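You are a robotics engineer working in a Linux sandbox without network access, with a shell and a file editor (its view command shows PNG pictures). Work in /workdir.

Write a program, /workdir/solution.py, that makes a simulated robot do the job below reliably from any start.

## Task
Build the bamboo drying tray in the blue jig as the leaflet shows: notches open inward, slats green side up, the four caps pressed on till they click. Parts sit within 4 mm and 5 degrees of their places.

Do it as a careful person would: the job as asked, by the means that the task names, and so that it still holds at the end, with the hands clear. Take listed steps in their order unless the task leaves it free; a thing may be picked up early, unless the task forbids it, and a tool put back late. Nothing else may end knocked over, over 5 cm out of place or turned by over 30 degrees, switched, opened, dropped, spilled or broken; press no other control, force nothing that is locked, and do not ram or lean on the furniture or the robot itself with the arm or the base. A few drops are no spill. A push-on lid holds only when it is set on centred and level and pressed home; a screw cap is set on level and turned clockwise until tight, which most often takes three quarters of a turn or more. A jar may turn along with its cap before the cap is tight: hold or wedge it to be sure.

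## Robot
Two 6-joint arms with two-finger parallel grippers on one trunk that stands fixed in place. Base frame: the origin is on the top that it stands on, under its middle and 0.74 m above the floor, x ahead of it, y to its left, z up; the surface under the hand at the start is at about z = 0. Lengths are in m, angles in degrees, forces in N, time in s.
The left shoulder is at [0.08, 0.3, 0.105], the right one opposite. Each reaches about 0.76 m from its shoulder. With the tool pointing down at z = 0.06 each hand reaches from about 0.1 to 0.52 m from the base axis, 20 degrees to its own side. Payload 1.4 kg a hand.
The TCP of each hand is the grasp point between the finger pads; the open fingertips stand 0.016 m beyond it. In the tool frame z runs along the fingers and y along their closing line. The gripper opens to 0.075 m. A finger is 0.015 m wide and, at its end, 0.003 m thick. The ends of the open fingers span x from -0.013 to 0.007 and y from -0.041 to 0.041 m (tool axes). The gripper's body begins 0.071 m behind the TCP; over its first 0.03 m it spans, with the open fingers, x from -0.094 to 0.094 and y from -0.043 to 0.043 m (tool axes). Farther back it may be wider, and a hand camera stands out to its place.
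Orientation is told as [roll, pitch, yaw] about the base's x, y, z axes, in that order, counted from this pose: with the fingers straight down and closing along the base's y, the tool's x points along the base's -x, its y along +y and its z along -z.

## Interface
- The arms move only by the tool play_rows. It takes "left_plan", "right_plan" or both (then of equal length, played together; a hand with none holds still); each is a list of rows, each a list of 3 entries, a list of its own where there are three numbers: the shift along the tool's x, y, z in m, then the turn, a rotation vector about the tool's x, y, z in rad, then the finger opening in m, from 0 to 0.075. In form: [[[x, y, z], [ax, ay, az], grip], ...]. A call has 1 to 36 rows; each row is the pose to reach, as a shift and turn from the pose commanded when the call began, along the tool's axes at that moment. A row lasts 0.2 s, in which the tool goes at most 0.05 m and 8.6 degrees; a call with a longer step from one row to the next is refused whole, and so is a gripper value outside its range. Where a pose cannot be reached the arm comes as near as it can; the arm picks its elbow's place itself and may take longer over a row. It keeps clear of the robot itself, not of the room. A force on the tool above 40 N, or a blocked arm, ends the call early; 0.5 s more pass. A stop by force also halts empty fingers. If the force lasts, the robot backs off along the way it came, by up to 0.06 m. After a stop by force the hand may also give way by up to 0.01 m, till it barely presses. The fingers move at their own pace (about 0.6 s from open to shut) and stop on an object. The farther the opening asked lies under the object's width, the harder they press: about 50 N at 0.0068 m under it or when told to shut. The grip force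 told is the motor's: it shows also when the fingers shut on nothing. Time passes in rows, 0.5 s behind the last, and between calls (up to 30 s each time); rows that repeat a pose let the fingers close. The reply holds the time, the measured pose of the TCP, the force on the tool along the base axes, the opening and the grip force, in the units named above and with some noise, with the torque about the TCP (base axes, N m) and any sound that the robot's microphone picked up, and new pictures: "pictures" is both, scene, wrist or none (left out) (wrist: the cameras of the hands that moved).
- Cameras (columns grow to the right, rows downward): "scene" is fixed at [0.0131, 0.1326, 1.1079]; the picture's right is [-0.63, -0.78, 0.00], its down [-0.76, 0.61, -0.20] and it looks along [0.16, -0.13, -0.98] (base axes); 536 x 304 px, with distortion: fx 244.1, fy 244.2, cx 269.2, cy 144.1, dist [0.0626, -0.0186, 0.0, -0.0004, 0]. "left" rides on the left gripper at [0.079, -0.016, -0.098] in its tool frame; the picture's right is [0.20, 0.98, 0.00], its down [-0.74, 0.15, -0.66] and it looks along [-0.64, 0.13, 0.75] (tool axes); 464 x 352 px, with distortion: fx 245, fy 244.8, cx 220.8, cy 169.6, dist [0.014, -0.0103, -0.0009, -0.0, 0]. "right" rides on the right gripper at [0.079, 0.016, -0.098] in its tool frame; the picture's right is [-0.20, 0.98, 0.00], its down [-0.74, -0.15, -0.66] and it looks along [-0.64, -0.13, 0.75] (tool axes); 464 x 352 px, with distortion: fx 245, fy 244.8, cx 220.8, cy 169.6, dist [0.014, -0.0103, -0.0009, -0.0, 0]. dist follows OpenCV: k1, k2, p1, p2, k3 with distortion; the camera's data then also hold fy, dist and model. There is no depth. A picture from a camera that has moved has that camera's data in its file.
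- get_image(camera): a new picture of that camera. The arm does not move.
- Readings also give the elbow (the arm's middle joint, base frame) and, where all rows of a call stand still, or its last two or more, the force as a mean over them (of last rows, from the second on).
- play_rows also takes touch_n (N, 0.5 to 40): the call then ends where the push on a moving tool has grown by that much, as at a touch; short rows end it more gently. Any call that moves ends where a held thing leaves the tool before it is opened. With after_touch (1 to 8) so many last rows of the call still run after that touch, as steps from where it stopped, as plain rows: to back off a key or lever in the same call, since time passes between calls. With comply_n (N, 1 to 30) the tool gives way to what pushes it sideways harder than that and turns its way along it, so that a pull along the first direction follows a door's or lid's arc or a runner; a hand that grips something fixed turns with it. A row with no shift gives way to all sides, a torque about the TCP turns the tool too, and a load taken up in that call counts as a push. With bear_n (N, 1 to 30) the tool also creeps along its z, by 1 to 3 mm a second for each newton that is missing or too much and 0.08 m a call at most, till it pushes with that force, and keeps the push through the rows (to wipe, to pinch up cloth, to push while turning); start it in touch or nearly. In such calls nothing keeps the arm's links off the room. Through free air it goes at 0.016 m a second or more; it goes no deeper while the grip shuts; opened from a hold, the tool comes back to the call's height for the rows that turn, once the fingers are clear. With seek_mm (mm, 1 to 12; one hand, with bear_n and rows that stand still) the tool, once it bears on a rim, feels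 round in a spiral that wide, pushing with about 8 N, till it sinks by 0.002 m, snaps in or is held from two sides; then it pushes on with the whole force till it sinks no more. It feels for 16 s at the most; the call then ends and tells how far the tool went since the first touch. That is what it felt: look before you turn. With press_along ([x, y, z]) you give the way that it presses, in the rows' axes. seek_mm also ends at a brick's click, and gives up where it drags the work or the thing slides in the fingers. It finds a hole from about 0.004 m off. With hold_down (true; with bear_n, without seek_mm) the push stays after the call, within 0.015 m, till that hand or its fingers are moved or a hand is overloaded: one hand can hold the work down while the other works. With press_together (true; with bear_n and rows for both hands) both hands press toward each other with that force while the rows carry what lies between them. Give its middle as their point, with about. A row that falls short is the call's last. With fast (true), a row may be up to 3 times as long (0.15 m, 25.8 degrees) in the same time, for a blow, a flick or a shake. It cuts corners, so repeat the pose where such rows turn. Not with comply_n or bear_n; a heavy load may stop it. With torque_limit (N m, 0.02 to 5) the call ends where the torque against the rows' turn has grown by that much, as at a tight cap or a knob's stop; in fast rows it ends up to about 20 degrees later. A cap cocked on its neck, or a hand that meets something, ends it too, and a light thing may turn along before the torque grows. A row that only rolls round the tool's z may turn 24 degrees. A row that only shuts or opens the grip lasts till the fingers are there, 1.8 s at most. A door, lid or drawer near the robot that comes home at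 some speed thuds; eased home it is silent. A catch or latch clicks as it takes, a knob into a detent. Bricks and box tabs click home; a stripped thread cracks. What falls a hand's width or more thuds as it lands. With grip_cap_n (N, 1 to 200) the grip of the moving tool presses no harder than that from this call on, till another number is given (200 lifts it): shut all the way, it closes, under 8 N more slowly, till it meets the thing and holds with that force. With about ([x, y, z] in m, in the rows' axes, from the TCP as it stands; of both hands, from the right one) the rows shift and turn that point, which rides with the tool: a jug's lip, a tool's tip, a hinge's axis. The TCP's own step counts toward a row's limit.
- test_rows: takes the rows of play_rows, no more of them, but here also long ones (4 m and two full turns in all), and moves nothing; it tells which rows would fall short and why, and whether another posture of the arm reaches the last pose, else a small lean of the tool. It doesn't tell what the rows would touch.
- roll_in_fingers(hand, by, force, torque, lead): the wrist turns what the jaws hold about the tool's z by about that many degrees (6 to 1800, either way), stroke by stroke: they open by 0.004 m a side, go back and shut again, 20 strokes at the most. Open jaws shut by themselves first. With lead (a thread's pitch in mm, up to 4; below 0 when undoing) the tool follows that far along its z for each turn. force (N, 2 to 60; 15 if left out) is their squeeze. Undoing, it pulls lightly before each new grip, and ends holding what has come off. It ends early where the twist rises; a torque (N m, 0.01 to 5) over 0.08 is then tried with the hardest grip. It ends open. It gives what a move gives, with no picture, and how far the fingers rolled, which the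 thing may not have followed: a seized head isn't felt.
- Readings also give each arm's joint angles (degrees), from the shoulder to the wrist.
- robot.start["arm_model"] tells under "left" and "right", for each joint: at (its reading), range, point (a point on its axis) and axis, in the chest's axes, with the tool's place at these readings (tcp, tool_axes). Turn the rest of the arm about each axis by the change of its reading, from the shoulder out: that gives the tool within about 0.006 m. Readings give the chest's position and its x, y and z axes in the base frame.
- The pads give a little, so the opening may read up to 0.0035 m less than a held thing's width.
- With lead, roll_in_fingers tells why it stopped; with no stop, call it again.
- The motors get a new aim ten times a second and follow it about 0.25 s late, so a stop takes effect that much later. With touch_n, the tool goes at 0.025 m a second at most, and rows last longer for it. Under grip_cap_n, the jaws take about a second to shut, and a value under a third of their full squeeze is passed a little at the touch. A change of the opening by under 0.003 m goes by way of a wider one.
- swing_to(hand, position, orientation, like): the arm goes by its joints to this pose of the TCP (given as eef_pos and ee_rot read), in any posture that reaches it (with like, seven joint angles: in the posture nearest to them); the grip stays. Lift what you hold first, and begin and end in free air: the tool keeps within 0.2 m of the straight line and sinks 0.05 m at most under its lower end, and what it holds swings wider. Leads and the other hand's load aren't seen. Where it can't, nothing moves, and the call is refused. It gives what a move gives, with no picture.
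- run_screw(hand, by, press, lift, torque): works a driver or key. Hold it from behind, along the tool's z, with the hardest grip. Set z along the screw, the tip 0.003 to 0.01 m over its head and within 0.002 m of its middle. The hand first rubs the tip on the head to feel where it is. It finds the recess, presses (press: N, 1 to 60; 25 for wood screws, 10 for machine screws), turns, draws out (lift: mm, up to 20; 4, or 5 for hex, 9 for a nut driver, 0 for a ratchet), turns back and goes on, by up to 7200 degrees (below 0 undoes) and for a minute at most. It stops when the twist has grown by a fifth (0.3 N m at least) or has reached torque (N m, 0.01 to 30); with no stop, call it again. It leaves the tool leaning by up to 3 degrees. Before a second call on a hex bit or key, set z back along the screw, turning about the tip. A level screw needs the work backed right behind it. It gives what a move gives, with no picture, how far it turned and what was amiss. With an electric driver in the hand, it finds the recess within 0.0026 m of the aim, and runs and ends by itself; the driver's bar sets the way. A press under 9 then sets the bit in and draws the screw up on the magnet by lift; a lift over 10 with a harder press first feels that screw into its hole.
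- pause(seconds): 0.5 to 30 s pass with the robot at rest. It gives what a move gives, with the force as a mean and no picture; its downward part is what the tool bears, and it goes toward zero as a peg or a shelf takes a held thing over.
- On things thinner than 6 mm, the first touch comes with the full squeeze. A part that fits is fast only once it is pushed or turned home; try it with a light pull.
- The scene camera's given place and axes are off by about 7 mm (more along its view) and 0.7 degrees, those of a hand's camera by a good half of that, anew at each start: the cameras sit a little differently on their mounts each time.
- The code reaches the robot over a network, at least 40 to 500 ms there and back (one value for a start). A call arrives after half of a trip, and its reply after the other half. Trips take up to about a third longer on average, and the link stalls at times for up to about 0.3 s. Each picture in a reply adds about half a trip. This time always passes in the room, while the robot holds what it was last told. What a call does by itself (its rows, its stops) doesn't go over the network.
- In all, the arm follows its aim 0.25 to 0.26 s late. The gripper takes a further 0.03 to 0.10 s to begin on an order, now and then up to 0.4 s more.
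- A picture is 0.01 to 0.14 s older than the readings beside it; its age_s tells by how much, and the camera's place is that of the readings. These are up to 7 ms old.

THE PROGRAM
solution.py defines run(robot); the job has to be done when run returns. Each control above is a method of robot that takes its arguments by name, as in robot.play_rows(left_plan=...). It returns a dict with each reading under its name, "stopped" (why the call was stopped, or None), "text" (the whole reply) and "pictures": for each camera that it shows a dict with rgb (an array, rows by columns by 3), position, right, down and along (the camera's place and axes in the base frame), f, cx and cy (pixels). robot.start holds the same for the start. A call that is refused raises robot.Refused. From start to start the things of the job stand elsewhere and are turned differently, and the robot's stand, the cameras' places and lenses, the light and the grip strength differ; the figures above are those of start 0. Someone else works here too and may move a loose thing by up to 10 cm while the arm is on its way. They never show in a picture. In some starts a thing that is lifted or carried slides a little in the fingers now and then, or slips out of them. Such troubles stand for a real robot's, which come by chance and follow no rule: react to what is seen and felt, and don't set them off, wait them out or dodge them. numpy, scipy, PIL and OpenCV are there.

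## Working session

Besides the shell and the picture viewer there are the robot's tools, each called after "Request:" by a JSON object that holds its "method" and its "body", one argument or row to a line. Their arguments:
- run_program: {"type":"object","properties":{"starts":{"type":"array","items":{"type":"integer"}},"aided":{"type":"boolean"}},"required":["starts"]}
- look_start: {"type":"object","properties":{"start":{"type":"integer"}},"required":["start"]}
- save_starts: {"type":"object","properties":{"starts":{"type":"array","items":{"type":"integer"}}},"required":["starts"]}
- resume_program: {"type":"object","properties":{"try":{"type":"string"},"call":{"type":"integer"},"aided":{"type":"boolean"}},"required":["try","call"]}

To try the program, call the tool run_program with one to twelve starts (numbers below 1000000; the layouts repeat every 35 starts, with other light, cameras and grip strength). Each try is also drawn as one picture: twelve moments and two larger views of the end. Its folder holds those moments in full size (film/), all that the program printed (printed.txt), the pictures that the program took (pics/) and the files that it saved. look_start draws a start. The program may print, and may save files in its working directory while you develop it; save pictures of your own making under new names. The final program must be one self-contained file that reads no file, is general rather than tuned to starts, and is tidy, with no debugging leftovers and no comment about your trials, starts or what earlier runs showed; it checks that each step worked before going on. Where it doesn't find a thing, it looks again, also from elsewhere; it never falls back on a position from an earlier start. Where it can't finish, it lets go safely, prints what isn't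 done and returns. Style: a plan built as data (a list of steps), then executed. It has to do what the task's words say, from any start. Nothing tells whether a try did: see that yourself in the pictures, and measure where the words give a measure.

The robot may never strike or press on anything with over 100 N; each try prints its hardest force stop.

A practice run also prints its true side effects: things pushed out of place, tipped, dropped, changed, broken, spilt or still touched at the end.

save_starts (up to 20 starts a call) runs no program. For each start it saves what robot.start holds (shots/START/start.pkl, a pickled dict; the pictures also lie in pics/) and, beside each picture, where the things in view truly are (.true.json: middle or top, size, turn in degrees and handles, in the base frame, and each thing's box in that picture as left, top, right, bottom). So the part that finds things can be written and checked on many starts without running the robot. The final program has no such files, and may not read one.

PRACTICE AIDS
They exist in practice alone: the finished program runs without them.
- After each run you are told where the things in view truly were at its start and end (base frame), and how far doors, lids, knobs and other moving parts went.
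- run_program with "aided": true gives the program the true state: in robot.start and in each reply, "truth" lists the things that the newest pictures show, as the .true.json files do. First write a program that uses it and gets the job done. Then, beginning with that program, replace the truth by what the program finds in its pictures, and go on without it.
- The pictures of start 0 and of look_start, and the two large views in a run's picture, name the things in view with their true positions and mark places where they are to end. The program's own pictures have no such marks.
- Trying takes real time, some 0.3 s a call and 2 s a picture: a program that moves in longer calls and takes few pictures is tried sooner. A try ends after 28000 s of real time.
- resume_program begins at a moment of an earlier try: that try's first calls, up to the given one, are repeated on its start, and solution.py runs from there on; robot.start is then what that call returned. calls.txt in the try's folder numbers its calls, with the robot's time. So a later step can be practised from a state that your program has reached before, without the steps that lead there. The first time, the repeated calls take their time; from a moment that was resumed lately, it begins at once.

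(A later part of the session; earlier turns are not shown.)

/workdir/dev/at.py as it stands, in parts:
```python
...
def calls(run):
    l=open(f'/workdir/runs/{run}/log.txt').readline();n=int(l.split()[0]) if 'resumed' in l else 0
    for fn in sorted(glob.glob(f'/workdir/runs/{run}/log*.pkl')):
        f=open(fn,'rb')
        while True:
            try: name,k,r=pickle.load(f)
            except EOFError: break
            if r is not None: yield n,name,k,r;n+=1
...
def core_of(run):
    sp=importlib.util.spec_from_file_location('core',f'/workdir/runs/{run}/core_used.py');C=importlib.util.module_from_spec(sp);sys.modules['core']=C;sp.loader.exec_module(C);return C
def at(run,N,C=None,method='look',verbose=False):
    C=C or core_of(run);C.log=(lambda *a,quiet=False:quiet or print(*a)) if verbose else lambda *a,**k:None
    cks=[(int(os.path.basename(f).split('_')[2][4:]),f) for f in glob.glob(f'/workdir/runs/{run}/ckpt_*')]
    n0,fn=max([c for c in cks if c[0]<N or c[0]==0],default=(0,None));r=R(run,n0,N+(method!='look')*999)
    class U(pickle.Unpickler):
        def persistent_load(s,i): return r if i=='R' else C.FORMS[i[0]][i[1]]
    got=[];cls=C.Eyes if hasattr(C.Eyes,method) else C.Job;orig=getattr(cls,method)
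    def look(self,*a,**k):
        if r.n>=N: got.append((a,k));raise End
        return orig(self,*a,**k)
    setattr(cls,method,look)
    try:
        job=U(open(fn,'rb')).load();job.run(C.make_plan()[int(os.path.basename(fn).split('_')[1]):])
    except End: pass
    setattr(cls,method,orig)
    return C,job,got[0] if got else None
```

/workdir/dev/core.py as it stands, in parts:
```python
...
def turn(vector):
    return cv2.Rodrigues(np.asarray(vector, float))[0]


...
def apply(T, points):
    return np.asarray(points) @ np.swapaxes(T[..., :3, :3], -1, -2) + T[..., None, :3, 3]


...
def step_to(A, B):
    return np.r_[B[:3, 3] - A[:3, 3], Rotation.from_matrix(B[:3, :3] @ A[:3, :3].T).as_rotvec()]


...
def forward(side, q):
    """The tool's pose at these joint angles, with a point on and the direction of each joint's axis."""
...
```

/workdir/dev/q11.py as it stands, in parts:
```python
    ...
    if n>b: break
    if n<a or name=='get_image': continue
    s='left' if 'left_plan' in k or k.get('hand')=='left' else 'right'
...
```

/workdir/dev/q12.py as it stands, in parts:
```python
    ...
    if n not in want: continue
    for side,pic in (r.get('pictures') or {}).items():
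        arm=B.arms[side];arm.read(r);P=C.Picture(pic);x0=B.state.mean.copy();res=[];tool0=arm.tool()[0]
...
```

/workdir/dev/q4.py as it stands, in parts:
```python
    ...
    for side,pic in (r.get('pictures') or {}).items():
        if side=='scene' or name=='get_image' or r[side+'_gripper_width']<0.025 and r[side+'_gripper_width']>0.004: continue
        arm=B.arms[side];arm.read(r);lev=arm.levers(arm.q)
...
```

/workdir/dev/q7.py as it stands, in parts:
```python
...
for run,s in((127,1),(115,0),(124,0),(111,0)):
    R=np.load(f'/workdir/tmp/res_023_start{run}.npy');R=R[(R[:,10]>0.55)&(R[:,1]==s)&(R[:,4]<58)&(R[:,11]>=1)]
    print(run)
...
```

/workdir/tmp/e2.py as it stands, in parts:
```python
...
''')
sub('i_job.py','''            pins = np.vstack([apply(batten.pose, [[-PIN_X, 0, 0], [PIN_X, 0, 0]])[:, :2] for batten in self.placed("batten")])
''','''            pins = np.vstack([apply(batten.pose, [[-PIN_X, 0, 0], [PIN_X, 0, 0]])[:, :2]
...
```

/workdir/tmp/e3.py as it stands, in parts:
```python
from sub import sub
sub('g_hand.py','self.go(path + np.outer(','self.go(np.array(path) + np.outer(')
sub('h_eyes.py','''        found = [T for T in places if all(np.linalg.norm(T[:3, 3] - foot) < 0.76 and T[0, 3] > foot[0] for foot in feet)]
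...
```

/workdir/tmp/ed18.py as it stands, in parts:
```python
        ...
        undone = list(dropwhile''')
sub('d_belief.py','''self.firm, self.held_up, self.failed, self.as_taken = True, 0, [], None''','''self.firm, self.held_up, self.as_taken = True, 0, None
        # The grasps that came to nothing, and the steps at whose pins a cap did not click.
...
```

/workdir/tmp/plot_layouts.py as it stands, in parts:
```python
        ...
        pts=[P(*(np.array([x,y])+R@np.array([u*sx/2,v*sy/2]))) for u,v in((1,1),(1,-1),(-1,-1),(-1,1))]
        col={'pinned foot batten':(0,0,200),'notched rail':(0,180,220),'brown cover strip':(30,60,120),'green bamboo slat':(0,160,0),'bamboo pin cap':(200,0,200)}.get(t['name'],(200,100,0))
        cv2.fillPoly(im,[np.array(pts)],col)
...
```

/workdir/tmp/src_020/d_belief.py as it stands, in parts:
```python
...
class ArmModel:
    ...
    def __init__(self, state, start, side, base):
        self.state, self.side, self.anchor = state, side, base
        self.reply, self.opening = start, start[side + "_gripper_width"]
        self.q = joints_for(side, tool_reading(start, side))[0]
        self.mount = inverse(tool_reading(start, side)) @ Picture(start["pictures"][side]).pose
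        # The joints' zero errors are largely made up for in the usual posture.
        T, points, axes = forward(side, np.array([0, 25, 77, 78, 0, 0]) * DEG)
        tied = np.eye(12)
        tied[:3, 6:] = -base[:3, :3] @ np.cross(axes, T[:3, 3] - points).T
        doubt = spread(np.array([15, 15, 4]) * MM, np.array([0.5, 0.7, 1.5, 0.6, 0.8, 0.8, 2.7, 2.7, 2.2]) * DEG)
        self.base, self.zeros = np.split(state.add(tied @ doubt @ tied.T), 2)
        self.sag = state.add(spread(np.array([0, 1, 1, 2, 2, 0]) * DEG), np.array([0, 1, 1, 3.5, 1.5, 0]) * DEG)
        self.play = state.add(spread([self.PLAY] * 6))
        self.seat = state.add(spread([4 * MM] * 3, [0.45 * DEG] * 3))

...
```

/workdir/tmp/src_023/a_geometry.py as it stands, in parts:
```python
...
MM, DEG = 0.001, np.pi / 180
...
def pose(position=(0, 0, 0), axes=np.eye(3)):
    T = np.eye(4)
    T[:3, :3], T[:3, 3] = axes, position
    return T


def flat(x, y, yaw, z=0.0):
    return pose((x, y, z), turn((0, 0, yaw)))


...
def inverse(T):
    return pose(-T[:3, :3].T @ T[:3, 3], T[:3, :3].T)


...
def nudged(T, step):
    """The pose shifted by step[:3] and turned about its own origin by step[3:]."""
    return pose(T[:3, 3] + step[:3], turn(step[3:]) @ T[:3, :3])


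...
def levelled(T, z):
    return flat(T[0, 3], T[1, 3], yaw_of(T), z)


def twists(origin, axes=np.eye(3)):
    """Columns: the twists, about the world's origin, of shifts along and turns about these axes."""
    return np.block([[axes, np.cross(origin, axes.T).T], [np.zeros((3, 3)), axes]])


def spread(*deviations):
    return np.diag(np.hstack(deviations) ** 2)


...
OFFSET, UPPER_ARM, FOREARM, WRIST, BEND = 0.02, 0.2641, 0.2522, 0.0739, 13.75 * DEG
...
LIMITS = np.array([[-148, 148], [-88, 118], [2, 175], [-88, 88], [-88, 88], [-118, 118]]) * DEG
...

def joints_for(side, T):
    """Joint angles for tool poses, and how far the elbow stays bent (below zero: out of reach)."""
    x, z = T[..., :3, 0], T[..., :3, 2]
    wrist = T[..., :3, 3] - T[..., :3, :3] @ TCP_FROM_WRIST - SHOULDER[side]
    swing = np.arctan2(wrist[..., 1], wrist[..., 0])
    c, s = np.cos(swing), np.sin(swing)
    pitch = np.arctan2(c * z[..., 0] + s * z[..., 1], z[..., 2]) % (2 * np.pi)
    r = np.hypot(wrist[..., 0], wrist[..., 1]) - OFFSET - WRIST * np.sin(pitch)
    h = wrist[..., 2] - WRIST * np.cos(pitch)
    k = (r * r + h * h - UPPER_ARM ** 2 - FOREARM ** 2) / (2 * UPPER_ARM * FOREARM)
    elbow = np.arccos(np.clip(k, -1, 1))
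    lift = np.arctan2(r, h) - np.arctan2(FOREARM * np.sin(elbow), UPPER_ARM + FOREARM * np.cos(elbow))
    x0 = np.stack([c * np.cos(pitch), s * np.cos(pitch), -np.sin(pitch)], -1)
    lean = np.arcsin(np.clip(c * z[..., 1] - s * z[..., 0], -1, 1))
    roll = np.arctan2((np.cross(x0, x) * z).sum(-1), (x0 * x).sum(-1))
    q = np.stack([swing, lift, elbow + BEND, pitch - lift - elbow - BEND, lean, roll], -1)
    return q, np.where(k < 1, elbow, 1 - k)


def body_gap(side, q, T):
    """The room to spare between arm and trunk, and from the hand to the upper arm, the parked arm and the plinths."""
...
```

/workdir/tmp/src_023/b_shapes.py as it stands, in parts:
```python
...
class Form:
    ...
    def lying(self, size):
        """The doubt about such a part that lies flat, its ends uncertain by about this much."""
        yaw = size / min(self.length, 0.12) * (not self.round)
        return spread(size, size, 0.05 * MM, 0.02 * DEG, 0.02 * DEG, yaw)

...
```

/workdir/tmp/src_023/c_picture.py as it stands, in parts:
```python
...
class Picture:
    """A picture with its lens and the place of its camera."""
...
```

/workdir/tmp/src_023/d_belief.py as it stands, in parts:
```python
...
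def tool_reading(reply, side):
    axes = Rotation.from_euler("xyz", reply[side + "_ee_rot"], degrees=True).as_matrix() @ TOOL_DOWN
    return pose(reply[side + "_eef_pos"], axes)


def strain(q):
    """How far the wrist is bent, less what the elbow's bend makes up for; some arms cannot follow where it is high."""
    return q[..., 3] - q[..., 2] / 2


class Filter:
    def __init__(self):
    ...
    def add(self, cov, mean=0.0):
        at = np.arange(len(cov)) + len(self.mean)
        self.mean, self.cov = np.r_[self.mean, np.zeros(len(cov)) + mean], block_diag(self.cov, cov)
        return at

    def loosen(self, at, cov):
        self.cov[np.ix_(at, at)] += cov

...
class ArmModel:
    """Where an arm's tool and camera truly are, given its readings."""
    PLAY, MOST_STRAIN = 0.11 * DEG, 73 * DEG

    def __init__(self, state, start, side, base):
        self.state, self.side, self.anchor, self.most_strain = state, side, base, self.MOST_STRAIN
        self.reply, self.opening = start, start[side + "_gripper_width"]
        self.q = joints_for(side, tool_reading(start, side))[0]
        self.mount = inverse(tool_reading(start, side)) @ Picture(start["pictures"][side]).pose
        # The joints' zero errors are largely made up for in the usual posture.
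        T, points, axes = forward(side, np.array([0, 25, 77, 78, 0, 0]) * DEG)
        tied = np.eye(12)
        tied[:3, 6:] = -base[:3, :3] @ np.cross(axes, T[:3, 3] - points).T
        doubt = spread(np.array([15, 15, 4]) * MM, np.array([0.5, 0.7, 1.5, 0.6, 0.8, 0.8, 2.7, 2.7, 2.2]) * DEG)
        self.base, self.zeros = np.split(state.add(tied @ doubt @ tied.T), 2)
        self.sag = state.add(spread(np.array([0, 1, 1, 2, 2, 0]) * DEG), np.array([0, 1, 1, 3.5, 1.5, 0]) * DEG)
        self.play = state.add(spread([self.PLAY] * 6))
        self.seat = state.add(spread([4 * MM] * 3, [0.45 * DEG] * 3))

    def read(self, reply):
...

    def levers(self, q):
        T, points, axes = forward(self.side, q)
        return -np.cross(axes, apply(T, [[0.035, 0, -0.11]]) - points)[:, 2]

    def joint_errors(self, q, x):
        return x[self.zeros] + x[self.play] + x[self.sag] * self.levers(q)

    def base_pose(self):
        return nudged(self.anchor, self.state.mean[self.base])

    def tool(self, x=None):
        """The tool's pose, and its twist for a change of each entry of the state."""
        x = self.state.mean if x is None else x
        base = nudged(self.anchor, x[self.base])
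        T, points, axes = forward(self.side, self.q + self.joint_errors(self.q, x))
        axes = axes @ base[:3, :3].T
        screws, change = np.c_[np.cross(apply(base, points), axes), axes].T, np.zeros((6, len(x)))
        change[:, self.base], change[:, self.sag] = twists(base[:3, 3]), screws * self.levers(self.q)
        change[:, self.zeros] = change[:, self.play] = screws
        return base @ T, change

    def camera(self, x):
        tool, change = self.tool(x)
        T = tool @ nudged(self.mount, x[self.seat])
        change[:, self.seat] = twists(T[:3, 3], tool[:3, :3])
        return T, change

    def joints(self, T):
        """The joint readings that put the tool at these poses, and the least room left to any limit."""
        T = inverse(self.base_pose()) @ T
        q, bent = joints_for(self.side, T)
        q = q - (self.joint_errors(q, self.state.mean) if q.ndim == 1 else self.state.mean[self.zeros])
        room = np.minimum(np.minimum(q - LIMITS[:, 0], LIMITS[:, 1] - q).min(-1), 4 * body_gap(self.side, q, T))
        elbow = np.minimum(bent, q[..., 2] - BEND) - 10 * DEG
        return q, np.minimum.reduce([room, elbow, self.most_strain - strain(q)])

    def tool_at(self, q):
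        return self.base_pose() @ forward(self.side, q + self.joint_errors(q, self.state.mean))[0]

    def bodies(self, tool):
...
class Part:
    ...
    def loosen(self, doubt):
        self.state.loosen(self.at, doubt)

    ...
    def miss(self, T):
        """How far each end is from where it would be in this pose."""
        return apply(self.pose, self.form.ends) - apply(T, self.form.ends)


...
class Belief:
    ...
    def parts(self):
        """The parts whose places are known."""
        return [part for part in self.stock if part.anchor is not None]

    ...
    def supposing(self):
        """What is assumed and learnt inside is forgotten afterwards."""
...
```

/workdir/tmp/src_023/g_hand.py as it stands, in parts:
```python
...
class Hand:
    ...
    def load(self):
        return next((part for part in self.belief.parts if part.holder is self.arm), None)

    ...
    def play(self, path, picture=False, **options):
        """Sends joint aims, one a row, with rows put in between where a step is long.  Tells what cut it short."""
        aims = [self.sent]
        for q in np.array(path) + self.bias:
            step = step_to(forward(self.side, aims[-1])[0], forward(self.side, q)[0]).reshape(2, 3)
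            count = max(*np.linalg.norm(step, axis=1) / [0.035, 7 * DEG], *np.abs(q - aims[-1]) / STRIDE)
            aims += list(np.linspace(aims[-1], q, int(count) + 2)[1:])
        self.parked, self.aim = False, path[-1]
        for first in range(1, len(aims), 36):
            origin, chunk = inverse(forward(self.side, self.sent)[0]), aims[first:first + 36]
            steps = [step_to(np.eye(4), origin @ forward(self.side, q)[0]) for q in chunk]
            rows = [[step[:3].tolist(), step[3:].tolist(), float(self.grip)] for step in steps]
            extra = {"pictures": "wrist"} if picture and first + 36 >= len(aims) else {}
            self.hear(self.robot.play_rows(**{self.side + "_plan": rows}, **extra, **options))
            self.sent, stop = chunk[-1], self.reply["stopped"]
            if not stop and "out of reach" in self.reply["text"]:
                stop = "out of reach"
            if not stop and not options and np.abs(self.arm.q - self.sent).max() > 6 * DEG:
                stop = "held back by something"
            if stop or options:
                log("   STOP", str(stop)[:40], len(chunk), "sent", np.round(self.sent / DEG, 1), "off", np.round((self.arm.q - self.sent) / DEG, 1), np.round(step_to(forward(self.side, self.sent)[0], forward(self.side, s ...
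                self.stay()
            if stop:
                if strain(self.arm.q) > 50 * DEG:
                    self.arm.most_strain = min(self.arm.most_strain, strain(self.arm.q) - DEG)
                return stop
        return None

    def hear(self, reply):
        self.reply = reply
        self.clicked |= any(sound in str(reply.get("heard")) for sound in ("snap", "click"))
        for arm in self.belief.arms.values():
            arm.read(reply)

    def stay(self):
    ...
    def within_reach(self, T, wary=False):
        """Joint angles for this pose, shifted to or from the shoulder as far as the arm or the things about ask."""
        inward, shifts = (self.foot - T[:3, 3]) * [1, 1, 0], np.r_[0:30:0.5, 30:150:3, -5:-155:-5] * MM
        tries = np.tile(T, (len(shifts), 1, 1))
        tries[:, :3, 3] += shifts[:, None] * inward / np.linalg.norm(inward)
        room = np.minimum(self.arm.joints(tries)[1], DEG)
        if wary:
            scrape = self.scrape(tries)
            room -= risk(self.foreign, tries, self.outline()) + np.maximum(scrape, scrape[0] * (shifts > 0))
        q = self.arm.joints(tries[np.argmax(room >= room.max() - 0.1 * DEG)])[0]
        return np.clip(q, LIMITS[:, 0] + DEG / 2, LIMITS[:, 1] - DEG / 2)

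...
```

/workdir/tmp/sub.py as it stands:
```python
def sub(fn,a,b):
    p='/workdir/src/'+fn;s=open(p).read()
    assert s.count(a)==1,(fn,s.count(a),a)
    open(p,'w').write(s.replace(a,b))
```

```bash
cd /workdir/dev; cat > q13.py <<'EOF'
"""q13.py START side: freely fitted camera poses (base frame) with their covariances"""
import sys,pickle,json
from at import *
st,side=sys.argv[1],sys.argv[2];run='023_start'+st
C=core_of(run);C.log=lambda *a,**k:None;MM,DEG=C.MM,C.DEG
KIND={'pinned foot batten':'batten','notched rail':'rail','brown cover strip':'strip','green bamboo slat':'slat','bamboo pin cap':'cap'}
tb=[(KIND[t['name']],C.flat(*t['centre'][:2],np.radians(t['yaw']+90*(KIND[t['name']] in('slat','batten'))),0)) for t in json.load(open(f'../shots/{st}/pics/000_scene.true.json'))['things']]
class U(pickle.Unpickler):
    def persistent_load(s,i): return None if i=='R' else C.FORMS[i[0]][i[1]]
cks=sorted((int(os.path.basename(f).split('_')[2][4:]),f) for f in glob.glob(f'/workdir/runs/{run}/ckpt_*'))[1:]
B=U(open(cks[0][1],'rb')).load().belief;W=C.levelled(B.arms['right'].base_pose(),0)
def match(p,W): return min((W@T for k,T in tb if k==p.kind),key=lambda T:np.linalg.norm((T-p.pose)[:2,3]))
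for it in range(30):
    ps=[(p.pose[:2,3],match(p,W)[:2,3]) for p in B.parts[1:] if p.kind!='cap'];a,b=np.array(ps).transpose(1,0,2)
    w=1/(1+(np.linalg.norm(a-b,axis=1)/(0.02 if it<10 else 0.002))**2);ma,mb=np.average(a,0,w),np.average(b,0,w)
    ang=np.angle((w*((a-ma)@[1,1j])*np.conj((b-mb)@[1,1j])).sum());W=C.flat(*ma,ang)@C.pose((*-mb,0))@W
print(st,'belief-truth mm',np.round((a-b)*1e3).astype(int).tolist())
cur=None;rows=[];rng=np.random.default_rng(0);hist=[]
for n,name,k,r in calls(run):
    if n<4 or name=='get_image': continue
    fn=max([c for c in cks if c[0]<=n],default=cks[0])[1]
    if fn!=cur:
        cur=fn;B=U(open(fn,'rb')).load().belief
        for p in B.parts[1:]:
            if not p.slot:
                T=match(p,W)
                if T[:2,0]@p.pose[:2,0]<0: T=T@C.HALF_TURN
                if np.abs(p.miss(T)).max()<(20 if p.kind!='cap' else 6)*MM: p.put(T,p.form.lying(0.3*MM))
                else: p.loosen(p.form.lying(8*MM))
            else: p.put(p.pose,p.form.lying(0.7*MM))
    pic=(r.get('pictures') or {}).get(side)
    if pic is None or 0.004<r[side+'_gripper_width']<0.025: continue
    arm=B.arms[side];arm.read(r)
    if arm.q[2]>58*DEG and rng.random()>0.4: continue
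    x0=B.state.mean.copy();best=None;P=C.Picture(pic);cam0=arm.camera(x0)[0]
    for d in (0,5,12)[:1+2*(arm.q[2]<58*DEG)]:
        with B.supposing():
            B.state.mean[arm.play[1:4]]+=np.array([-.5,1,-.3])*d*DEG
            B.state.loosen(arm.play,C.spread([0.8*DEG]*6));B.state.loosen(arm.seat,C.spread([5*MM]*3,[0.5*DEG]*3));f=B.fit(arm,P)
            if best is None or f.overall>best.overall+0.02: best=f
    f=best;cam,ch=arm.camera(f.mean);J=np.linalg.inv(C.twists(cam[:3,3],cam[:3,:3]))@ch
    rows.append(dict(n=n,t=r['time_s'],q=arm.q,cam=C.inverse(W)@cam,cov=J@f.cov@J.T,overall=f.overall,good=sum(s[0]>0.6 for s in f.scores.values()),mount=C.nudged(arm.mount,x0[arm.seat])))
pickle.dump(rows,open(f'/workdir/tmp/cam_{st}_{side}.pkl','wb'))
EOF
time (printf "127 left\n115 right\n111 right\n124 right\n111 left\n115 left\n" | xargs -P2 -L1 python3 q13.py 2>&1 | tail -8); sed -n 30,58p ../src/a_geometry.py
```

```text
115 belief-truth mm [[0, 0], [0, 0], [-1, -1], [0, -1], [0, 1], [1, 1], [1, 1], [0, 0], [0, 0], [1, 0], [0, 0], [0, 0], [-1, 0], [0, -1], [0, -1]]
111 belief-truth mm [[0, -1], [0, -1], [0, -1], [-1, -1], [1, 1], [1, 1], [0, 1], [1, 1], [0, 1], [0, 0], [0, 1], [0, 0], [0, 0], [0, -1], [0, -1]]
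124 belief-truth mm [[0, 0], [1, 0], [0, 0], [0, 0], [0, 0], [0, 0], [0, 1], [1, 1], [0, 0], [0, 0], [0, 0], [0, 0], [1, 1], [-1, -1], [0, -1]]
127 belief-truth mm [[0, 0], [0, -1], [0, -1], [0, -1], [0, 0], [-1, 0], [-2, 7], [-1, 0], [1, 1], [0, 0], [0, 0], [1, 0], [0, 1], [0, -1], [0, -1]]
115 belief-truth mm [[0, 0], [0, 0], [-1, -1], [0, -1], [0, 1], [1, 1], [1, 1], [0, 0], [0, 0], [1, 0], [0, 0], [0, 0], [-1, 0], [0, -1], [0, -1]]
111 belief-truth mm [[0, -1], [0, -1], [0, -1], [-1, -1], [1, 1], [1, 1], [0, 1], [1, 1], [0, 1], [0, 0], [0, 1], [0, 0], [0, 0], [0, -1], [0, -1]]
def pose(position=(0, 0, 0), axes=np.eye(3)):
    T = np.eye(4)
    T[:3, :3], T[:3, 3] = axes, position
    return T


def flat(x, y, yaw, z=0.0):
    return pose((x, y, z), turn((0, 0, yaw)))


HALF_TURN = flat(0, 0, np.pi)


def inverse(T):
    return pose(-T[:3, :3].T @ T[:3, 3], T[:3, :3].T)


def apply(T, points):
    return np.asarray(points) @ np.swapaxes(T[..., :3, :3], -1, -2) + T[..., None, :3, 3]


def nudged(T, step):
    """The pose shifted by step[:3] and turned about its own origin by step[3:]."""
    return pose(T[:3, 3] + step[:3], turn(step[3:]) @ T[:3, :3])


def step_to(A, B):
    return np.r_[B[:3, 3] - A[:3, 3], Rotation.from_matrix(B[:3, :3] @ A[:3, :3].T).as_rotvec()]

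real	1m10.138s
user	2m8.706s
sys	0m5.290s
```

```bash
cd /workdir/dev; cat > q14.py <<'EOF'
import pickle,sys,numpy as np,core as C
from scipy.optimize import least_squares
from core import *
np.set_printoptions(precision=1,suppress=True,linewidth=200)
def jac(side,q):
    T,p,a=forward(side,q);return np.c_[np.cross(a,T[:3,3]-p),a].T
def levers(side,q):
    T,p,a=forward(side,q);return -np.cross(a,apply(T,[[0.035,0,-0.11]])-p)[:,2]
def model(kind,side,q,x,mount):
    z,c,seat,sag=x[:6]*DEG,x[6:9]*MM,np.r_[x[9:12]*MM,x[12:15]*DEG],np.array([0,1.3,0.3,2,1.5,0])*DEG
    base=pose(x[15:18]*MM,turn(x[18:21]*DEG));q1=q+z+sag*levers(side,q);M=nudged(mount,seat)
    if kind=='shift': return base@pose(c)@forward(side,q1)[0]@M
    J=jac(side,q);tw=np.r_[c,0,0,0]
    if kind=='lin': d=np.linalg.solve(J,tw)
    else:
        Wt=np.diag([1,1,1]+[abs(x[22])]*3);J=Wt@J;d=J.T@np.linalg.solve(J@J.T+x[21]**2*1e-6*np.eye(6),tw)
    return base@forward(side,q1+d)[0]@M
sd=np.r_[0.6,0.8,1.5,3,3,3,15,15,6,1.5,1.5,1.5,.3,.3,.3,2,2,1,.1,.8,.2,30,1];m0=np.r_[np.zeros(21),10,0.3]
for name in sys.argv[1:]:
    side=name.split('_')[1];R=[r for r in pickle.load(open(f'/workdir/tmp/cam_{name}.pkl','rb')) if r['overall']>0.62 and r['good']>=1]
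    L=[np.linalg.inv(np.linalg.cholesky(r['cov']+spread([0.6*MM]*3,[0.12*DEG]*3))) for r in R];E={}
    for kind in('shift','lin','damp'):
        def errs(x):
            out=[]
            for r in R:
                D=inverse(r['cam'])@model(kind,side,r['q'],x,R[0]['mount']);out.append(step_to(np.eye(4),D))
            return np.array(out)
        def res(x):
            e=np.array([l@v for l,v in zip(L,errs(x))]);n=np.linalg.norm(e,axis=1,keepdims=True)
            return np.r_[(e*np.sqrt(9*np.log1p(n**2/9))/n).ravel(),(x-m0)/sd]
        s=least_squares(res,m0 if kind=='shift' else E['x'],x_scale=sd,max_nfev=25);E['x']=s.x if kind=='shift' else E['x']
        e=errs(s.x);E[kind]=np.array([np.linalg.norm(l@v) for l,v in zip(L,e)])
        print(name,kind,len(R),'cost %.0f'%s.cost,'z',s.x[:6],'c',s.x[6:9],'base',s.x[15:21],s.x[21:].round(2).tolist())
    print('   ',' '.join('%d:e%.0f %.0f/%.0f/%.0f'%(r['n'],r['q'][2]/DEG,E['shift'][i],E['lin'][i],E['damp'][i]) for i,r in enumerate(R) if r['q'][2]<46*DEG or E['shift'][i]>6))
EOF
export OPENBLAS_NUM_THREADS=1; time (printf "127_left\n115_right\n111_right\n124_right\n" | xargs -P2 -L1 python3 q14.py 2>&1 | tail -20)
```

```text
115_right shift 51 cost 158 z [-0.4  0.5  0.3  3.7  1.3  3.6] c [17.4 -4.5 -7.2] base [ 0.3 -0.1 -0.2 -0.1 -1.2 -0. ] [10.0, 0.3]
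115_right lin 51 cost 137 z [-0.4  0.6  0.5  3.5  1.3  3.7] c [17.6 -5.3 -6.4] base [ 1.1  0.7 -0.  -0.2 -1.5  0. ] [10.0, 0.3]
115_right damp 51 cost 137 z [-0.4  0.6  0.5  3.5  1.3  3.7] c [17.6 -5.3 -6.4] base [ 1.1  0.7 -0.  -0.2 -1.5  0. ] [0.99, 0.36]
    212:e30 11/5/5 213:e39 4/2/2 269:e48 27/28/28 454:e40 5/3/3 455:e46 3/2/2 514:e32 2/2/2 515:e37 3/2/2
111_right shift 21 cost 68 z [ 0.   0.2  0.4  5.3 -0.8 -1.8] c [23.   3.2 -8.4] base [ 0.4  0.1 -0.2 -0.  -1.2  0. ] [10.0, 0.3]
111_right lin 21 cost 50 z [-0.1  0.4  0.7  5.  -0.8 -1.8] c [22.5  3.3 -7.1] base [ 2.3  0.2 -0.1 -0.1 -1.5  0.1] [10.0, 0.3]
111_right damp 21 cost 49 z [-0.   0.4  0.8  5.  -0.8 -1.8] c [23.9  3.8 -6.8] base [ 1.5 -0.3 -0.2 -0.  -1.6  0.1] [0.52, -0.01]
    57:e30 21/9/6 119:e44 4/4/4 120:e41 6/5/5 428:e31 4/3/3
127_left shift 74 cost 434 z [-0.   0.  -1.1 -5.9 -0.2  0.3] c [-28.7   0.5  -1.2] base [-0.5  0.  -0.  -0.1 -0.5  0. ] [10.0, 0.3]
127_left lin 74 cost 267 z [-0.3 -0.1  0.3 -7.  -0.2  0.2] c [-22.2   3.    3.2] base [-3.7 -2.7 -0.3 -0.1 -0.7  0.1] [10.0, 0.3]
127_left damp 74 cost 238 z [-0.1 -0.   0.1 -6.9 -0.2  0.2] c [-27.5  -0.7   2.2] base [ 1.   1.2  0.2 -0.1 -0.8 -0. ] [11.54, 0.98]
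    24:e129 8/3/3 36:e34 10/6/5 37:e36 12/1/1 114:e135 7/4/3 187:e33 15/2/2 188:e27 29/9/9 189:e27 28/3/3 190:e24 39/19/8 202:e33 17/2/1 203:e34 16/3/3 209:e51 54/54/54 214:e50 9/10/10 216:e34 15/6/6 229:e50 8/9/9 230:e45 21/20/19 263:e26 26/5/5 264:e28 22/5/5 265:e24 32/20/4 318:e40 3/2/2 508:e41 9/5/5
124_right shift 39 cost 139 z [ 0.   0.4 -0.1  3.5 -0.4  5. ] c [14.4 -2.7 -4.6] base [ 0.3 -0.  -0.1 -0.2 -0.8  0. ] [10.0, 0.3]
124_right lin 39 cost 105 z [-0.   0.4  0.3  3.2 -0.5  5. ] c [14.4 -2.8 -3.3] base [ 0.9  0.2  0.2 -0.3 -1.   0. ] [10.0, 0.3]
124_right damp 39 cost 102 z [ 0.   0.4  0.4  3.1 -0.4  5. ] c [15.7 -1.6 -2.5] base [ 0.1 -0.8  0.1 -0.3 -1.  -0. ] [9.93, 0.46]
    130:e40 3/2/2 145:e25 8/2/2 146:e25 13/8/8 154:e22 10/3/2 155:e22 12/3/3 230:e55 7/8/8 231:e53 8/8/8 412:e38 1/1/1 413:e44 1/1/1 436:e36 1/1/1 437:e41 0/0/0
real	0m34.483s
user	0m58.601s
sys	0m0.194s
```

```bash
cd /workdir/dev; cat > q15.py <<'EOF'
import sys,pickle,re
from at import *
np.set_printoptions(precision=1,suppress=True,linewidth=200)
for run in sys.argv[1:]:
    C=core_of(run);DEG=C.DEG
    class U(pickle.Unpickler):
        def persistent_load(s,i): return None if i=='R' else C.FORMS[i[0]][i[1]]
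    B=U(open(sorted(glob.glob(f'../runs/{run}/ckpt_0*'))[-1],'rb')).load().belief
    Q={'left':[],'right':[]};last=None
    for n,name,k,r in calls(run):
        if name=='get_image': continue
        for s in Q:
            if s+'_plan' in k: Q[s].append((n,*C.joints_for(s,C.tool_reading(r,s))[0]))
    for s in Q:
        arm=B.arms[s];z=B.state.mean[arm.zeros];T,p,a=C.forward(s,np.array([0,25,77,78,0,0])*DEG);c=-np.cross(a,T[:3,3]-p).T@z;out=[]
        for n,*q in Q[s]:
            T,p,a=C.forward(s,np.array(q));J=np.c_[np.cross(a,T[:3,3]-p),a].T
            out.append(q+z+J.T@np.linalg.solve(J@J.T+0.008**2*np.eye(6),np.r_[c,0,0,0]))
        out=np.array(out)/DEG;rd=np.array(Q[s])[:,1:]/DEG;top=np.argsort(-out[:,3])[:7]
        print(run[:3],run[-3:],s[0],'c',c*1e3,'true j4',out[top,3],'read',rd[top,3].round(),'elbow',np.sort(out[:,2])[:3],'roll',out[:,5].min().round(),out[:,5].max().round())
EOF
ls ../runs | grep 111; time (echo $(ls ../runs | grep 111) 023_start115 023_start124 023_start118 023_start121 023_start123 023_start117 023_start127| xargs -P2 -n1 python3 q15.py 2>&1 | cut -c1-220); python3 -c "
import pickle;m=pickle.load(open('/workdir/shots/111/start.pkl','rb'));print([(j['at'],j['range']) for j in m['arm_model']['right']['joints']] if 'joints' in m['arm_model']['right'] else m['arm_model']['right'].keys())"
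```

```text
020_start111
021_start111
022_start111
023_start111
Traceback (most recent call last):
  File "/workdir/dev/q15.py", line 5, in <module>
    C=core_of(run);DEG=C.DEG
  File "/workdir/dev/at.py", line 31, in core_of
    sp=importlib.util.spec_from_file_location('core',f'/workdir/runs/{run}/core_used.py');C=importlib.util.module_from_spec(sp);sys.modules['core']=C;sp.loader.exec_module(C);return C
                                                                                                                                                      ~~~~~~~~~~~~~~~~~~~~~^^^
FileNotFoundError: [Errno 2] No such file or directory: '/workdir/runs/020_start111/core_used.py'
021 111 l c [16.7  3.4 -2.2] true j4 [88.6 87.3 85.7 85.  84.4 83.9 79. ] read [81. 72. 80. 81. 80. 77. 76.] elbow [ 6.8 18.9 27.1] roll -106.0 99.0
021 111 r c [22.8  3.3 -4. ] true j4 [90.9 90.3 87.3 86.4 86.3 84.8 83.8] read [82. 81. 69. 80. 80. 72. 76.] elbow [ 4.9 22.8 36.2] roll -98.0 64.0
022 111 l c [16.5  3.9 -3. ] true j4 [89.4 86.5 86.2 85.1 84.9 84.1 83.2] read [82. 73. 80. 80. 81. 80. 70.] elbow [ 9.6 14.8 16.2] roll -106.0 96.0
022 111 r c [23.1  2.7 -0.6] true j4 [92.3 91.8 91.8 91.6 91.5 91.4 91.4] read [77. 71. 81. 74. 82. 72. 83.] elbow [-4.2 -3.4 -2.6] roll -100.0 103.0
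023 111 l c [15.6  3.2 -1.9] true j4 [90.6 90.1 90.  89.8 88.1 87.7 87.6] read [84. 82. 74. 80. 81. 72. 73.] elbow [-0.2  1.6  5.3] roll -106.0 108.0
023 111 r c [23.3  3.3 -0.9] true j4 [91.1 90.9 89.6 86.8 86.3 86.3 86.3] read [81. 85. 70. 72. 79. 80. 76.] elbow [-1.5 -0.8 -0.2] roll -100.0 106.0
023 115 l c [-14.3   4.1  -0.6] true j4 [80.8 80.4 80.2 79.7 79.7 79.7 79.5] read [87. 85. 85. 85. 85. 85. 85.] elbow [47.9 49.3 49.5] roll -99.0 99.0
023 115 r c [17.1 -6.5  1. ] true j4 [92.6 91.1 89.8 89.6 89.6 89.5 89.5] read [78. 74. 82. 81. 83. 78. 82.] elbow [-0.1  0.3  1.6] roll -111.0 106.0
023 124 l c [-6.2  3.7  2.3] true j4 [83.9 80.9 80.7 80.7 80.6 80.6 80.4] read [87. 83. 83. 83. 83. 83. 82.] elbow [34.8 34.9 35.2] roll -99.0 99.0
023 124 r c [14.9 -3.1  0.2] true j4 [87.6 87.4 86.8 86.7 86.3 85.6 85.5] read [82. 81. 83. 83. 82. 82. 82.] elbow [-3.   0.6  2.8] roll -100.0 111.0
023 118 l c [ 5.6 12.3  1.5] true j4 [87.7 85.8 85.3 84.6 84.5 84.3 84.1] read [87. 78. 85. 77. 84. 77. 82.] elbow [11.8 12.4 13.6] roll -106.0 100.0
023 118 r c [17.7  1.6 -2.4] true j4 [90.9 88.4 87.8 87.6 87.3 87.2 87.1] read [83. 74. 80. 80. 82. 82. 81.] elbow [ 6.5 13.1 20.6] roll -98.0 108.0
023 121 l c [12.5 -0.9 -4.7] true j4 [86.5 86.2 85.7 84.9 82.7 82.1 81.8] read [83. 81. 82. 82. 79. 79. 78.] elbow [6.3 7.2 8.2] roll -97.0 99.0
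023 121 r c [-0.9  1.   1.6] true j4 [85.7 85.2 85.2 84.4 83.9 83.  80.5] read [86. 85. 85. 84. 84. 83. 81.] elbow [23.2 24.9 28.2] roll -94.0 111.0
023 123 l c [12.1  0.3  0.4] true j4 [91.8 91.1 87.5 86.7 86.6 85.4 85.4] read [80. 86. 83. 81. 81. 83. 83.] elbow [ 8.3 17.6 19.2] roll -107.0 101.0
023 123 r c [-3.4 -1.7  2.9] true j4 [86.2 85.5 84.9 83.7 83.4 83.2 82.6] read [87. 87. 86. 85. 84. 85. 84.] elbow [29.5 30.1 32.1] roll -99.0 113.0
023 117 l c [ 4.4 -6.5  0.7] true j4 [88.2 87.4 87.2 87.2 86.6 86.5 86. ] read [83. 83. 85. 84. 84. 83. 82.] elbow [16.5 16.9 18.3] roll -109.0 98.0
023 117 r c [13.4 -0.1 -1.2] true j4 [90.9 87.8 87.5 87.3 87.3 86.7 85.5] read [85. 82. 82. 82. 82. 82. 81.] elbow [11.3 23.6 28.4] roll -89.0 108.0
023 127 l c [-30.7   1.2   3.5] true j4 [84.6 80.3 79.4 77.5 77.2 76.9 76.7] read [86. 87. 83. 82. 87. 83. 80.] elbow [47.2 50.  52.8] roll -110.0 99.0
023 127 r c [-5.1 -2.2  7.6] true j4 [86.9 86.3 84.6 84.1 83.7 83.5 82.7] read [87. 87. 85. 85. 84. 85. 84.] elbow [29.7 33.1 33.3] roll -99.0 109.0
dict_keys(['at', 'range', 'point', 'axis', 'slides', 'tcp', 'tool_axes'])
real	0m6.017s
user	0m10.346s
sys	0m0.942s
```

```bash
cd /workdir
cd tmp; cat > ed30.py <<'EOF'
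from sub import sub
sub('a_geometry.py','''def joints_for(side, T):''','''def jacobian(side, q):
    """Columns: the shift of the TCP and the turn of the tool for a turn of each joint."""
    T, points, axes = forward(side, q)
    return np.c_[np.cross(axes, T[:3, 3] - points), axes].T


def joints_for(side, T):''')
sub('d_belief.py','''def strain(q):
    """How far the wrist is bent, less what the elbow's bend makes up for; some arms cannot follow where it is high."""
    return q[..., 3] - q[..., 2] / 2


''','')
sub('d_belief.py','''    """Where an arm's tool and camera truly are, given its readings."""
    PLAY, MOST_STRAIN = 0.11 * DEG, 73 * DEG
''','''    """Where an arm's tool and camera truly are, given its readings.

    The joints have zero errors.  The shift that these give the TCP in the usual posture is taken back by further
    errors, which grow as the elbow straightens: there the arm falls short of its readings and meets its stops sooner.
    """
    PLAY, DAMPING = 0.11 * DEG, 0.01
    TAKEN_BACK = -jacobian("left", np.array([0, 25, 77, 78, 0, 0]) * DEG)[:3]
    # The joints' shares in folding the arm while the tool keeps its turn.
    FOLD = np.array([0, -0.5, 1, -0.5, 0, 0])
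''')
sub('d_belief.py','self.state, self.side, self.anchor, self.most_strain = state, side, base, self.MOST_STRAIN','self.state, self.side, self.anchor = state, side, base')
sub('d_belief.py','''        # The joints' zero errors are largely made up for in the usual posture.
        T, points, axes = forward(side, np.array([0, 25, 77, 78, 0, 0]) * DEG)
        tied = np.eye(12)
        tied[:3, 6:] = -base[:3, :3] @ np.cross(axes, T[:3, 3] - points).T
        doubt = spread(np.array([15, 15, 4]) * MM, np.array([0.5, 0.7, 1.5, 0.6, 0.8, 0.8, 2.7, 2.7, 2.2]) * DEG)
        self.base, self.zeros = np.split(state.add(tied @ doubt @ tied.T), 2)
''','''        self.base = state.add(spread(np.array([15, 15, 4]) * MM, np.array([0.5, 0.7, 1.5]) * DEG))
        self.zeros = state.add(spread(np.array([0.6, 0.8, 0.8, 2.7, 2.7, 2.2]) * DEG))
''')
sub('d_belief.py','''    def levers(self, q):
        T, points, axes = forward(self.side, q)
        return -np.cross(axes, apply(T, [[0.035, 0, -0.11]]) - points)[:, 2]

    def joint_errors(self, q, x):
        return x[self.zeros] + x[self.play] + x[self.sag] * self.levers(q)
''','''    def errors(self, q):
        """The matrix that turns the state into the joints' errors at these readings."""
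        (T, points, axes), J = forward(self.side, q), jacobian(self.side, q)
        undo = np.linalg.solve(J.T @ J + self.DAMPING ** 2 * np.eye(6), J[:3].T)
        matrix = np.zeros((6, len(self.state.mean)))
        matrix[:, self.zeros], matrix[:, self.play] = np.eye(6) + undo @ self.TAKEN_BACK, np.eye(6)
        matrix[:, self.sag] = np.diag(np.cross(apply(T, [[0.035, 0, -0.11]]) - points, axes)[:, 2])
        return matrix
''')
sub('d_belief.py','''        base = nudged(self.anchor, x[self.base])
        T, points, axes = forward(self.side, self.q + self.joint_errors(self.q, x))
        axes = axes @ base[:3, :3].T
        screws, change = np.c_[np.cross(apply(base, points), axes), axes].T, np.zeros((6, len(x)))
        change[:, self.base], change[:, self.sag] = twists(base[:3, 3]), screws * self.levers(self.q)
        change[:, self.zeros] = change[:, self.play] = screws
        return base @ T, change
''','''        base, errors = nudged(self.anchor, x[self.base]), self.errors(self.q)
        T, points, axes = forward(self.side, self.q + errors @ x)
        axes = axes @ base[:3, :3].T
        change = np.c_[np.cross(apply(base, points), axes), axes].T @ errors
        change[:, self.base] = twists(base[:3, 3])
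        return base @ T, change
''')
sub('d_belief.py','''        """The joint readings that put the tool at these poses, and the least room left to any limit."""
        T = inverse(self.base_pose()) @ T
        q, bent = joints_for(self.side, T)
        q = q - (self.joint_errors(q, self.state.mean) if q.ndim == 1 else self.state.mean[self.zeros])
        room = np.minimum(np.minimum(q - LIMITS[:, 0], LIMITS[:, 1] - q).min(-1), 4 * body_gap(self.side, q, T))
        elbow = np.minimum(bent, q[..., 2] - BEND) - 10 * DEG
        return q, np.minimum.reduce([room, elbow, self.most_strain - strain(q)])

    def tool_at(self, q):
        return self.base_pose() @ forward(self.side, q + self.joint_errors(q, self.state.mean))[0]
''','''        """About the joint readings that put the tool at these poses, and the least room left to any limit."""
        zeros = self.state.mean[self.zeros]
        shift = self.TAKEN_BACK @ zeros
        T = inverse(self.base_pose() @ pose(shift)) @ T
        q, bent = joints_for(self.side, T)
        # Read as bent by some angle, the elbow truly is by pull / angle less.
        outward = (shift[0] * np.cos(q[..., 0]) + shift[1] * np.sin(q[..., 0])) * np.sin(q[..., 1] + bent / 2)
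        pull = 4 * outward / (UPPER_ARM + FOREARM)
        bend = bent * np.sqrt(0.5 + np.sqrt(np.maximum(0.25 - pull ** 2 / (bent ** 4 + 1e-9), 0)))
        least = np.maximum(1.25 * np.sqrt(np.abs(pull)), 10 * DEG)
        q = q - zeros + np.multiply.outer(bend - bent, self.FOLD)
        true = q + zeros - np.multiply.outer(pull / np.maximum(bend, least), self.FOLD)
        rooms = [np.minimum(each - LIMITS[:, 0], LIMITS[:, 1] - each).min(-1) for each in (q, true)]
        return q, np.minimum.reduce([rooms[0], rooms[1] + 2 * DEG, bend - least, 4 * body_gap(self.side, q, T)])

    def exact_joints(self, T):
        aim = T
        for _ in range(2):
            aim = T @ inverse(self.tool_at(self.joints(aim)[0])) @ aim
        return self.joints(aim)[0]

    def tool_at(self, q):
        return self.base_pose() @ forward(self.side, q + self.errors(q) @ self.state.mean)[0]
''')
sub('g_hand.py','''                if strain(self.arm.q) > 50 * DEG:
                    self.arm.most_strain = min(self.arm.most_strain, strain(self.arm.q) - DEG)
''','')
sub('g_hand.py','q = self.arm.joints(tries[np.argmax(room >= room.max() - 0.1 * DEG)])[0]','q = self.arm.exact_joints(tries[np.argmax(room >= room.max() - 0.1 * DEG)])')
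sub('i_job.py','''            for arm in self.belief.arms.values():
                arm.most_strain += 3 * DEG
''','')
EOF
python3 ed30.py; cd ..; python3 dev/make.py; cat dev/fake.py
```

```text
"""kinematic stand-in with flat rendering: only for catching coding errors. usage: fake.py layout [drop:pick:form | slide:pick | move:pick ...]"""
from replay import *
import time,pickle,copy
import core
from core import *
RGB=np.linalg.inv(np.array([[0.3,0.5,0.2],[1,-1,0],[0.5,0.5,-1]]).T)
def layout(i): return pickle.load(open(f'/workdir/tmp/lay{i}.pkl','rb'))
class Fake:
    class Refused(Exception): pass
    def __init__(s,i,events=()):
        s.start=pickle.load(open(f'../shots/{i}/start.pkl','rb'));s.W,tb,_,_=layout(i);s.n=0;s.np=0;s.t=0;s.events=[e.split(':') for e in events];s.picks=0;s.since=0;s.flip=i%2
        s.things=[[UPRIGHT['jig'],np.eye(4),None]]+[[UPRIGHT[k],T,None] for k,T in tb]
        while sum(t[0].kind=='cap' for t in s.things)<4: s.things.append([UPRIGHT['cap'],flat(-.135,-.05*len(s.things)+.9,0),None])
        s.T={h:tool_reading(s.start,h) for h in SHOULDER};s.w={h:.075 for h in SHOULDER};s.g=dict(s.w)
        s.mount={h:inverse(s.T[h])@Picture(s.start['pictures'][h]).pose for h in SHOULDER};s.rng=np.random.default_rng(0);s.rays={}
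        s.start=dict(s.start);s.start['pictures']=dict(s.start['pictures'],**{h:s.render(h) for h in SHOULDER})
    def world(s,t): return s.W@s.T[t[2]]@t[1] if t[2] else t[1]
    def render(s,h):
        s.np+=1;d=dict(s.start['pictures'][h]);C=s.T[h]@s.mount[h];d.update(position=C[:3,3],right=C[:3,0],down=C[:3,1],along=C[:3,2])
        p=Picture(d);p.pose=s.W@C;w,H=p.size
        if h not in s.rays: s.rays[h]=p.rays(np.mgrid[0:H,0:w][::-1].reshape(2,-1).T*1.)
        bodies=[(t[0].shape,s.world(t)) for t in s.things]
        for o in {h}|{t[2] for t in s.things if t[2]}: tool=s.W@s.T[o];bodies+=[*zip(FINGERS[o],[tool@pose((0,k*s.w[o]/2,0)) for k in(1,-1)]),(PALM,tool)]
        near,paint,facing,_=p.cast(bodies,s.rays[h]);c=shaded(paint,facing)
        d['rgb']=(cv2.GaussianBlur((np.exp(c@RGB)-6).reshape(H,w,3),(0,0),.7)+s.rng.normal(0,1.5,(H,w,3))).clip(0,255).astype(np.uint8);return d
    def get_image(s,camera): return {'pictures':{camera:s.start['pictures']['scene'] if camera=='scene' else s.render(camera)}}
    def swing_to(s,hand,**k): return s.play_rows(**{hand+'_plan':[[[0,0,0],[0,0,0],s.g[hand]]]})
    def rest(s,t):
        U=s.world(t)@t[0].upright;t[2]=None
        if t[0].kind=='cap':
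            z=U[:3,2];f=FORMS['cap'][0 if z[2]>.7 else 2 if z[2]<-.7 else 1];T=flat(*apply(U,[[0,0,.009]])[0,:2],np.arctan2(z[1],z[0]),U[2,3] if z[2]>.99 else 0)
        else: f,T=max(((f,U@w@inverse(f.upright)) for f in FORMS[t[0].kind] for w in UPRIGHT[t[0].kind].likes),key=lambda a:a[1][2,2])
        z=T[2,3];lv=np.array([0,.012]+[LEVEL[f.kind]]);t[:2]=f,levelled(T,lv[np.abs(lv-z).argmin()])
    def play_rows(s,pictures=None,left_plan=None,right_plan=None,**k):
        s.n+=1;h='left' if left_plan else 'right';rows=left_plan or right_plan;assert len(rows)<=36;T0=last=s.T[h];heard=stopped=None;s.t+=.2*len(rows)+.8
        held=[t for t in s.things if t[2]==h];low=1
        for sh,ro,g in rows:
            T=T0@pose(sh,turn(ro));d=step_to(last,T);assert np.linalg.norm(d[:3])<.05 and np.linalg.norm(d[3:])<8.6*DEG and 0<=g<=.075,d;last=T
            if held: low=min(low,(s.W@T@held[0][1])[2,3])
            q,bent=joints_for(h,T)
            if bent<0 or (q<LIMITS[:,0]-DEG).any() or (q>LIMITS[:,1]+DEG).any(): print('!! out of reach',np.degrees(q))
            if body_gap(h,q,T)<-.005: print('!! body',body_gap(h,q,T))
            o='left' if h=='right' else 'right';pts=lambda T,w:apply(T,np.vstack([jaw_points(w),BODY_POINTS]))
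            if np.linalg.norm(T[:3,3]-s.T[o][:3,3])<.35:
                dist=cKDTree(pts(s.T[o],s.w[o])).query(pts(T,s.w[h]))[0].min()
                if dist<.012: print('!! hands',round(dist,3))
        s.T[h]=T;tool=s.W@T;s.g[h]=g
        if held and g>s.w[h]: s.rest(held[0]);held=[]
        if held and held[0][0].kind=='cap':
            P=s.world(held[0])[:3,3];cl=[i for i,t in enumerate(s.things) if t is held[0]][0]%2
            if np.abs(np.abs(P[:2])-[PIN_X,PIN_Y]).max()<.004 and ['mute',str(s.picks)] not in s.events and cl==int((P[0]>0)^(P[1]>0 and s.flip)):
                if 'bear_n' in k or (low<.054 and s.rng.random()<.5): heard='snap'
        if not held and g<s.w[h]:
            for t in s.things[1:]:
                for f,way in ([(UPRIGHT[t[0].kind],t[0].upright)] if t[2] else [(t[0],np.eye(4))]):
                    M=s.world(t)@way;p=apply(inverse(M)@tool,[PAD+[0,0,.004]])[0];L,Wd,H=f.size
                    if abs(p[0])<L/2 and abs(p[1])<s.w[h]/2 and 0<p[2]<H+.001 and g<Wd<s.w[h]: t[:]=f,clamped(inverse(tool)@M,f),h;held=[t];s.picks+=1;s.since=s.n
        for e in list(s.events):
            if int(e[1])==s.picks and s.n==s.since+1 and held and e[0] in('drop','slide'):
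                s.events.remove(e);t=held[0];print('!! EVENT',e,t[0].kind)
                if e[0]=='drop': t[:]=FORMS[t[0].kind][int(e[2])],levelled(s.world(t),0)@flat(.005,.004,.1),None;held=[];stopped='left the tool'
                else: t[1]=pose((0,0,.004))@pivot(10)@t[1]
        s.w[h]=held[0][0].width-.001 if held else g
        r={'stopped':stopped,'text':'','heard':heard,'pictures':{h:s.render(h)} if pictures and not stopped else {}}
        for h in SHOULDER: r.update({h+'_eef_pos':s.T[h][:3,3],h+'_ee_rot':Rotation.from_matrix(s.T[h][:3,:3]@TOOL_DOWN).as_euler('xyz',degrees=True),h+'_gripper_width':s.w[h],h+'_wrist_force':[0,0,0],h+'_joint angles':[0]*7})
        return r
if __name__=='__main__':
    f=Fake(int(sys.argv[1]),sys.argv[2:]);t=time.time();core.log=lambda *w,quiet=False:quiet or print(f.n,f.picks,round(time.time()-t),'|',*w,flush=True);core.run(f);print('calls',f.n,'pics',f.np,'simtime',f.t,'cpu',time.time()-t)
```

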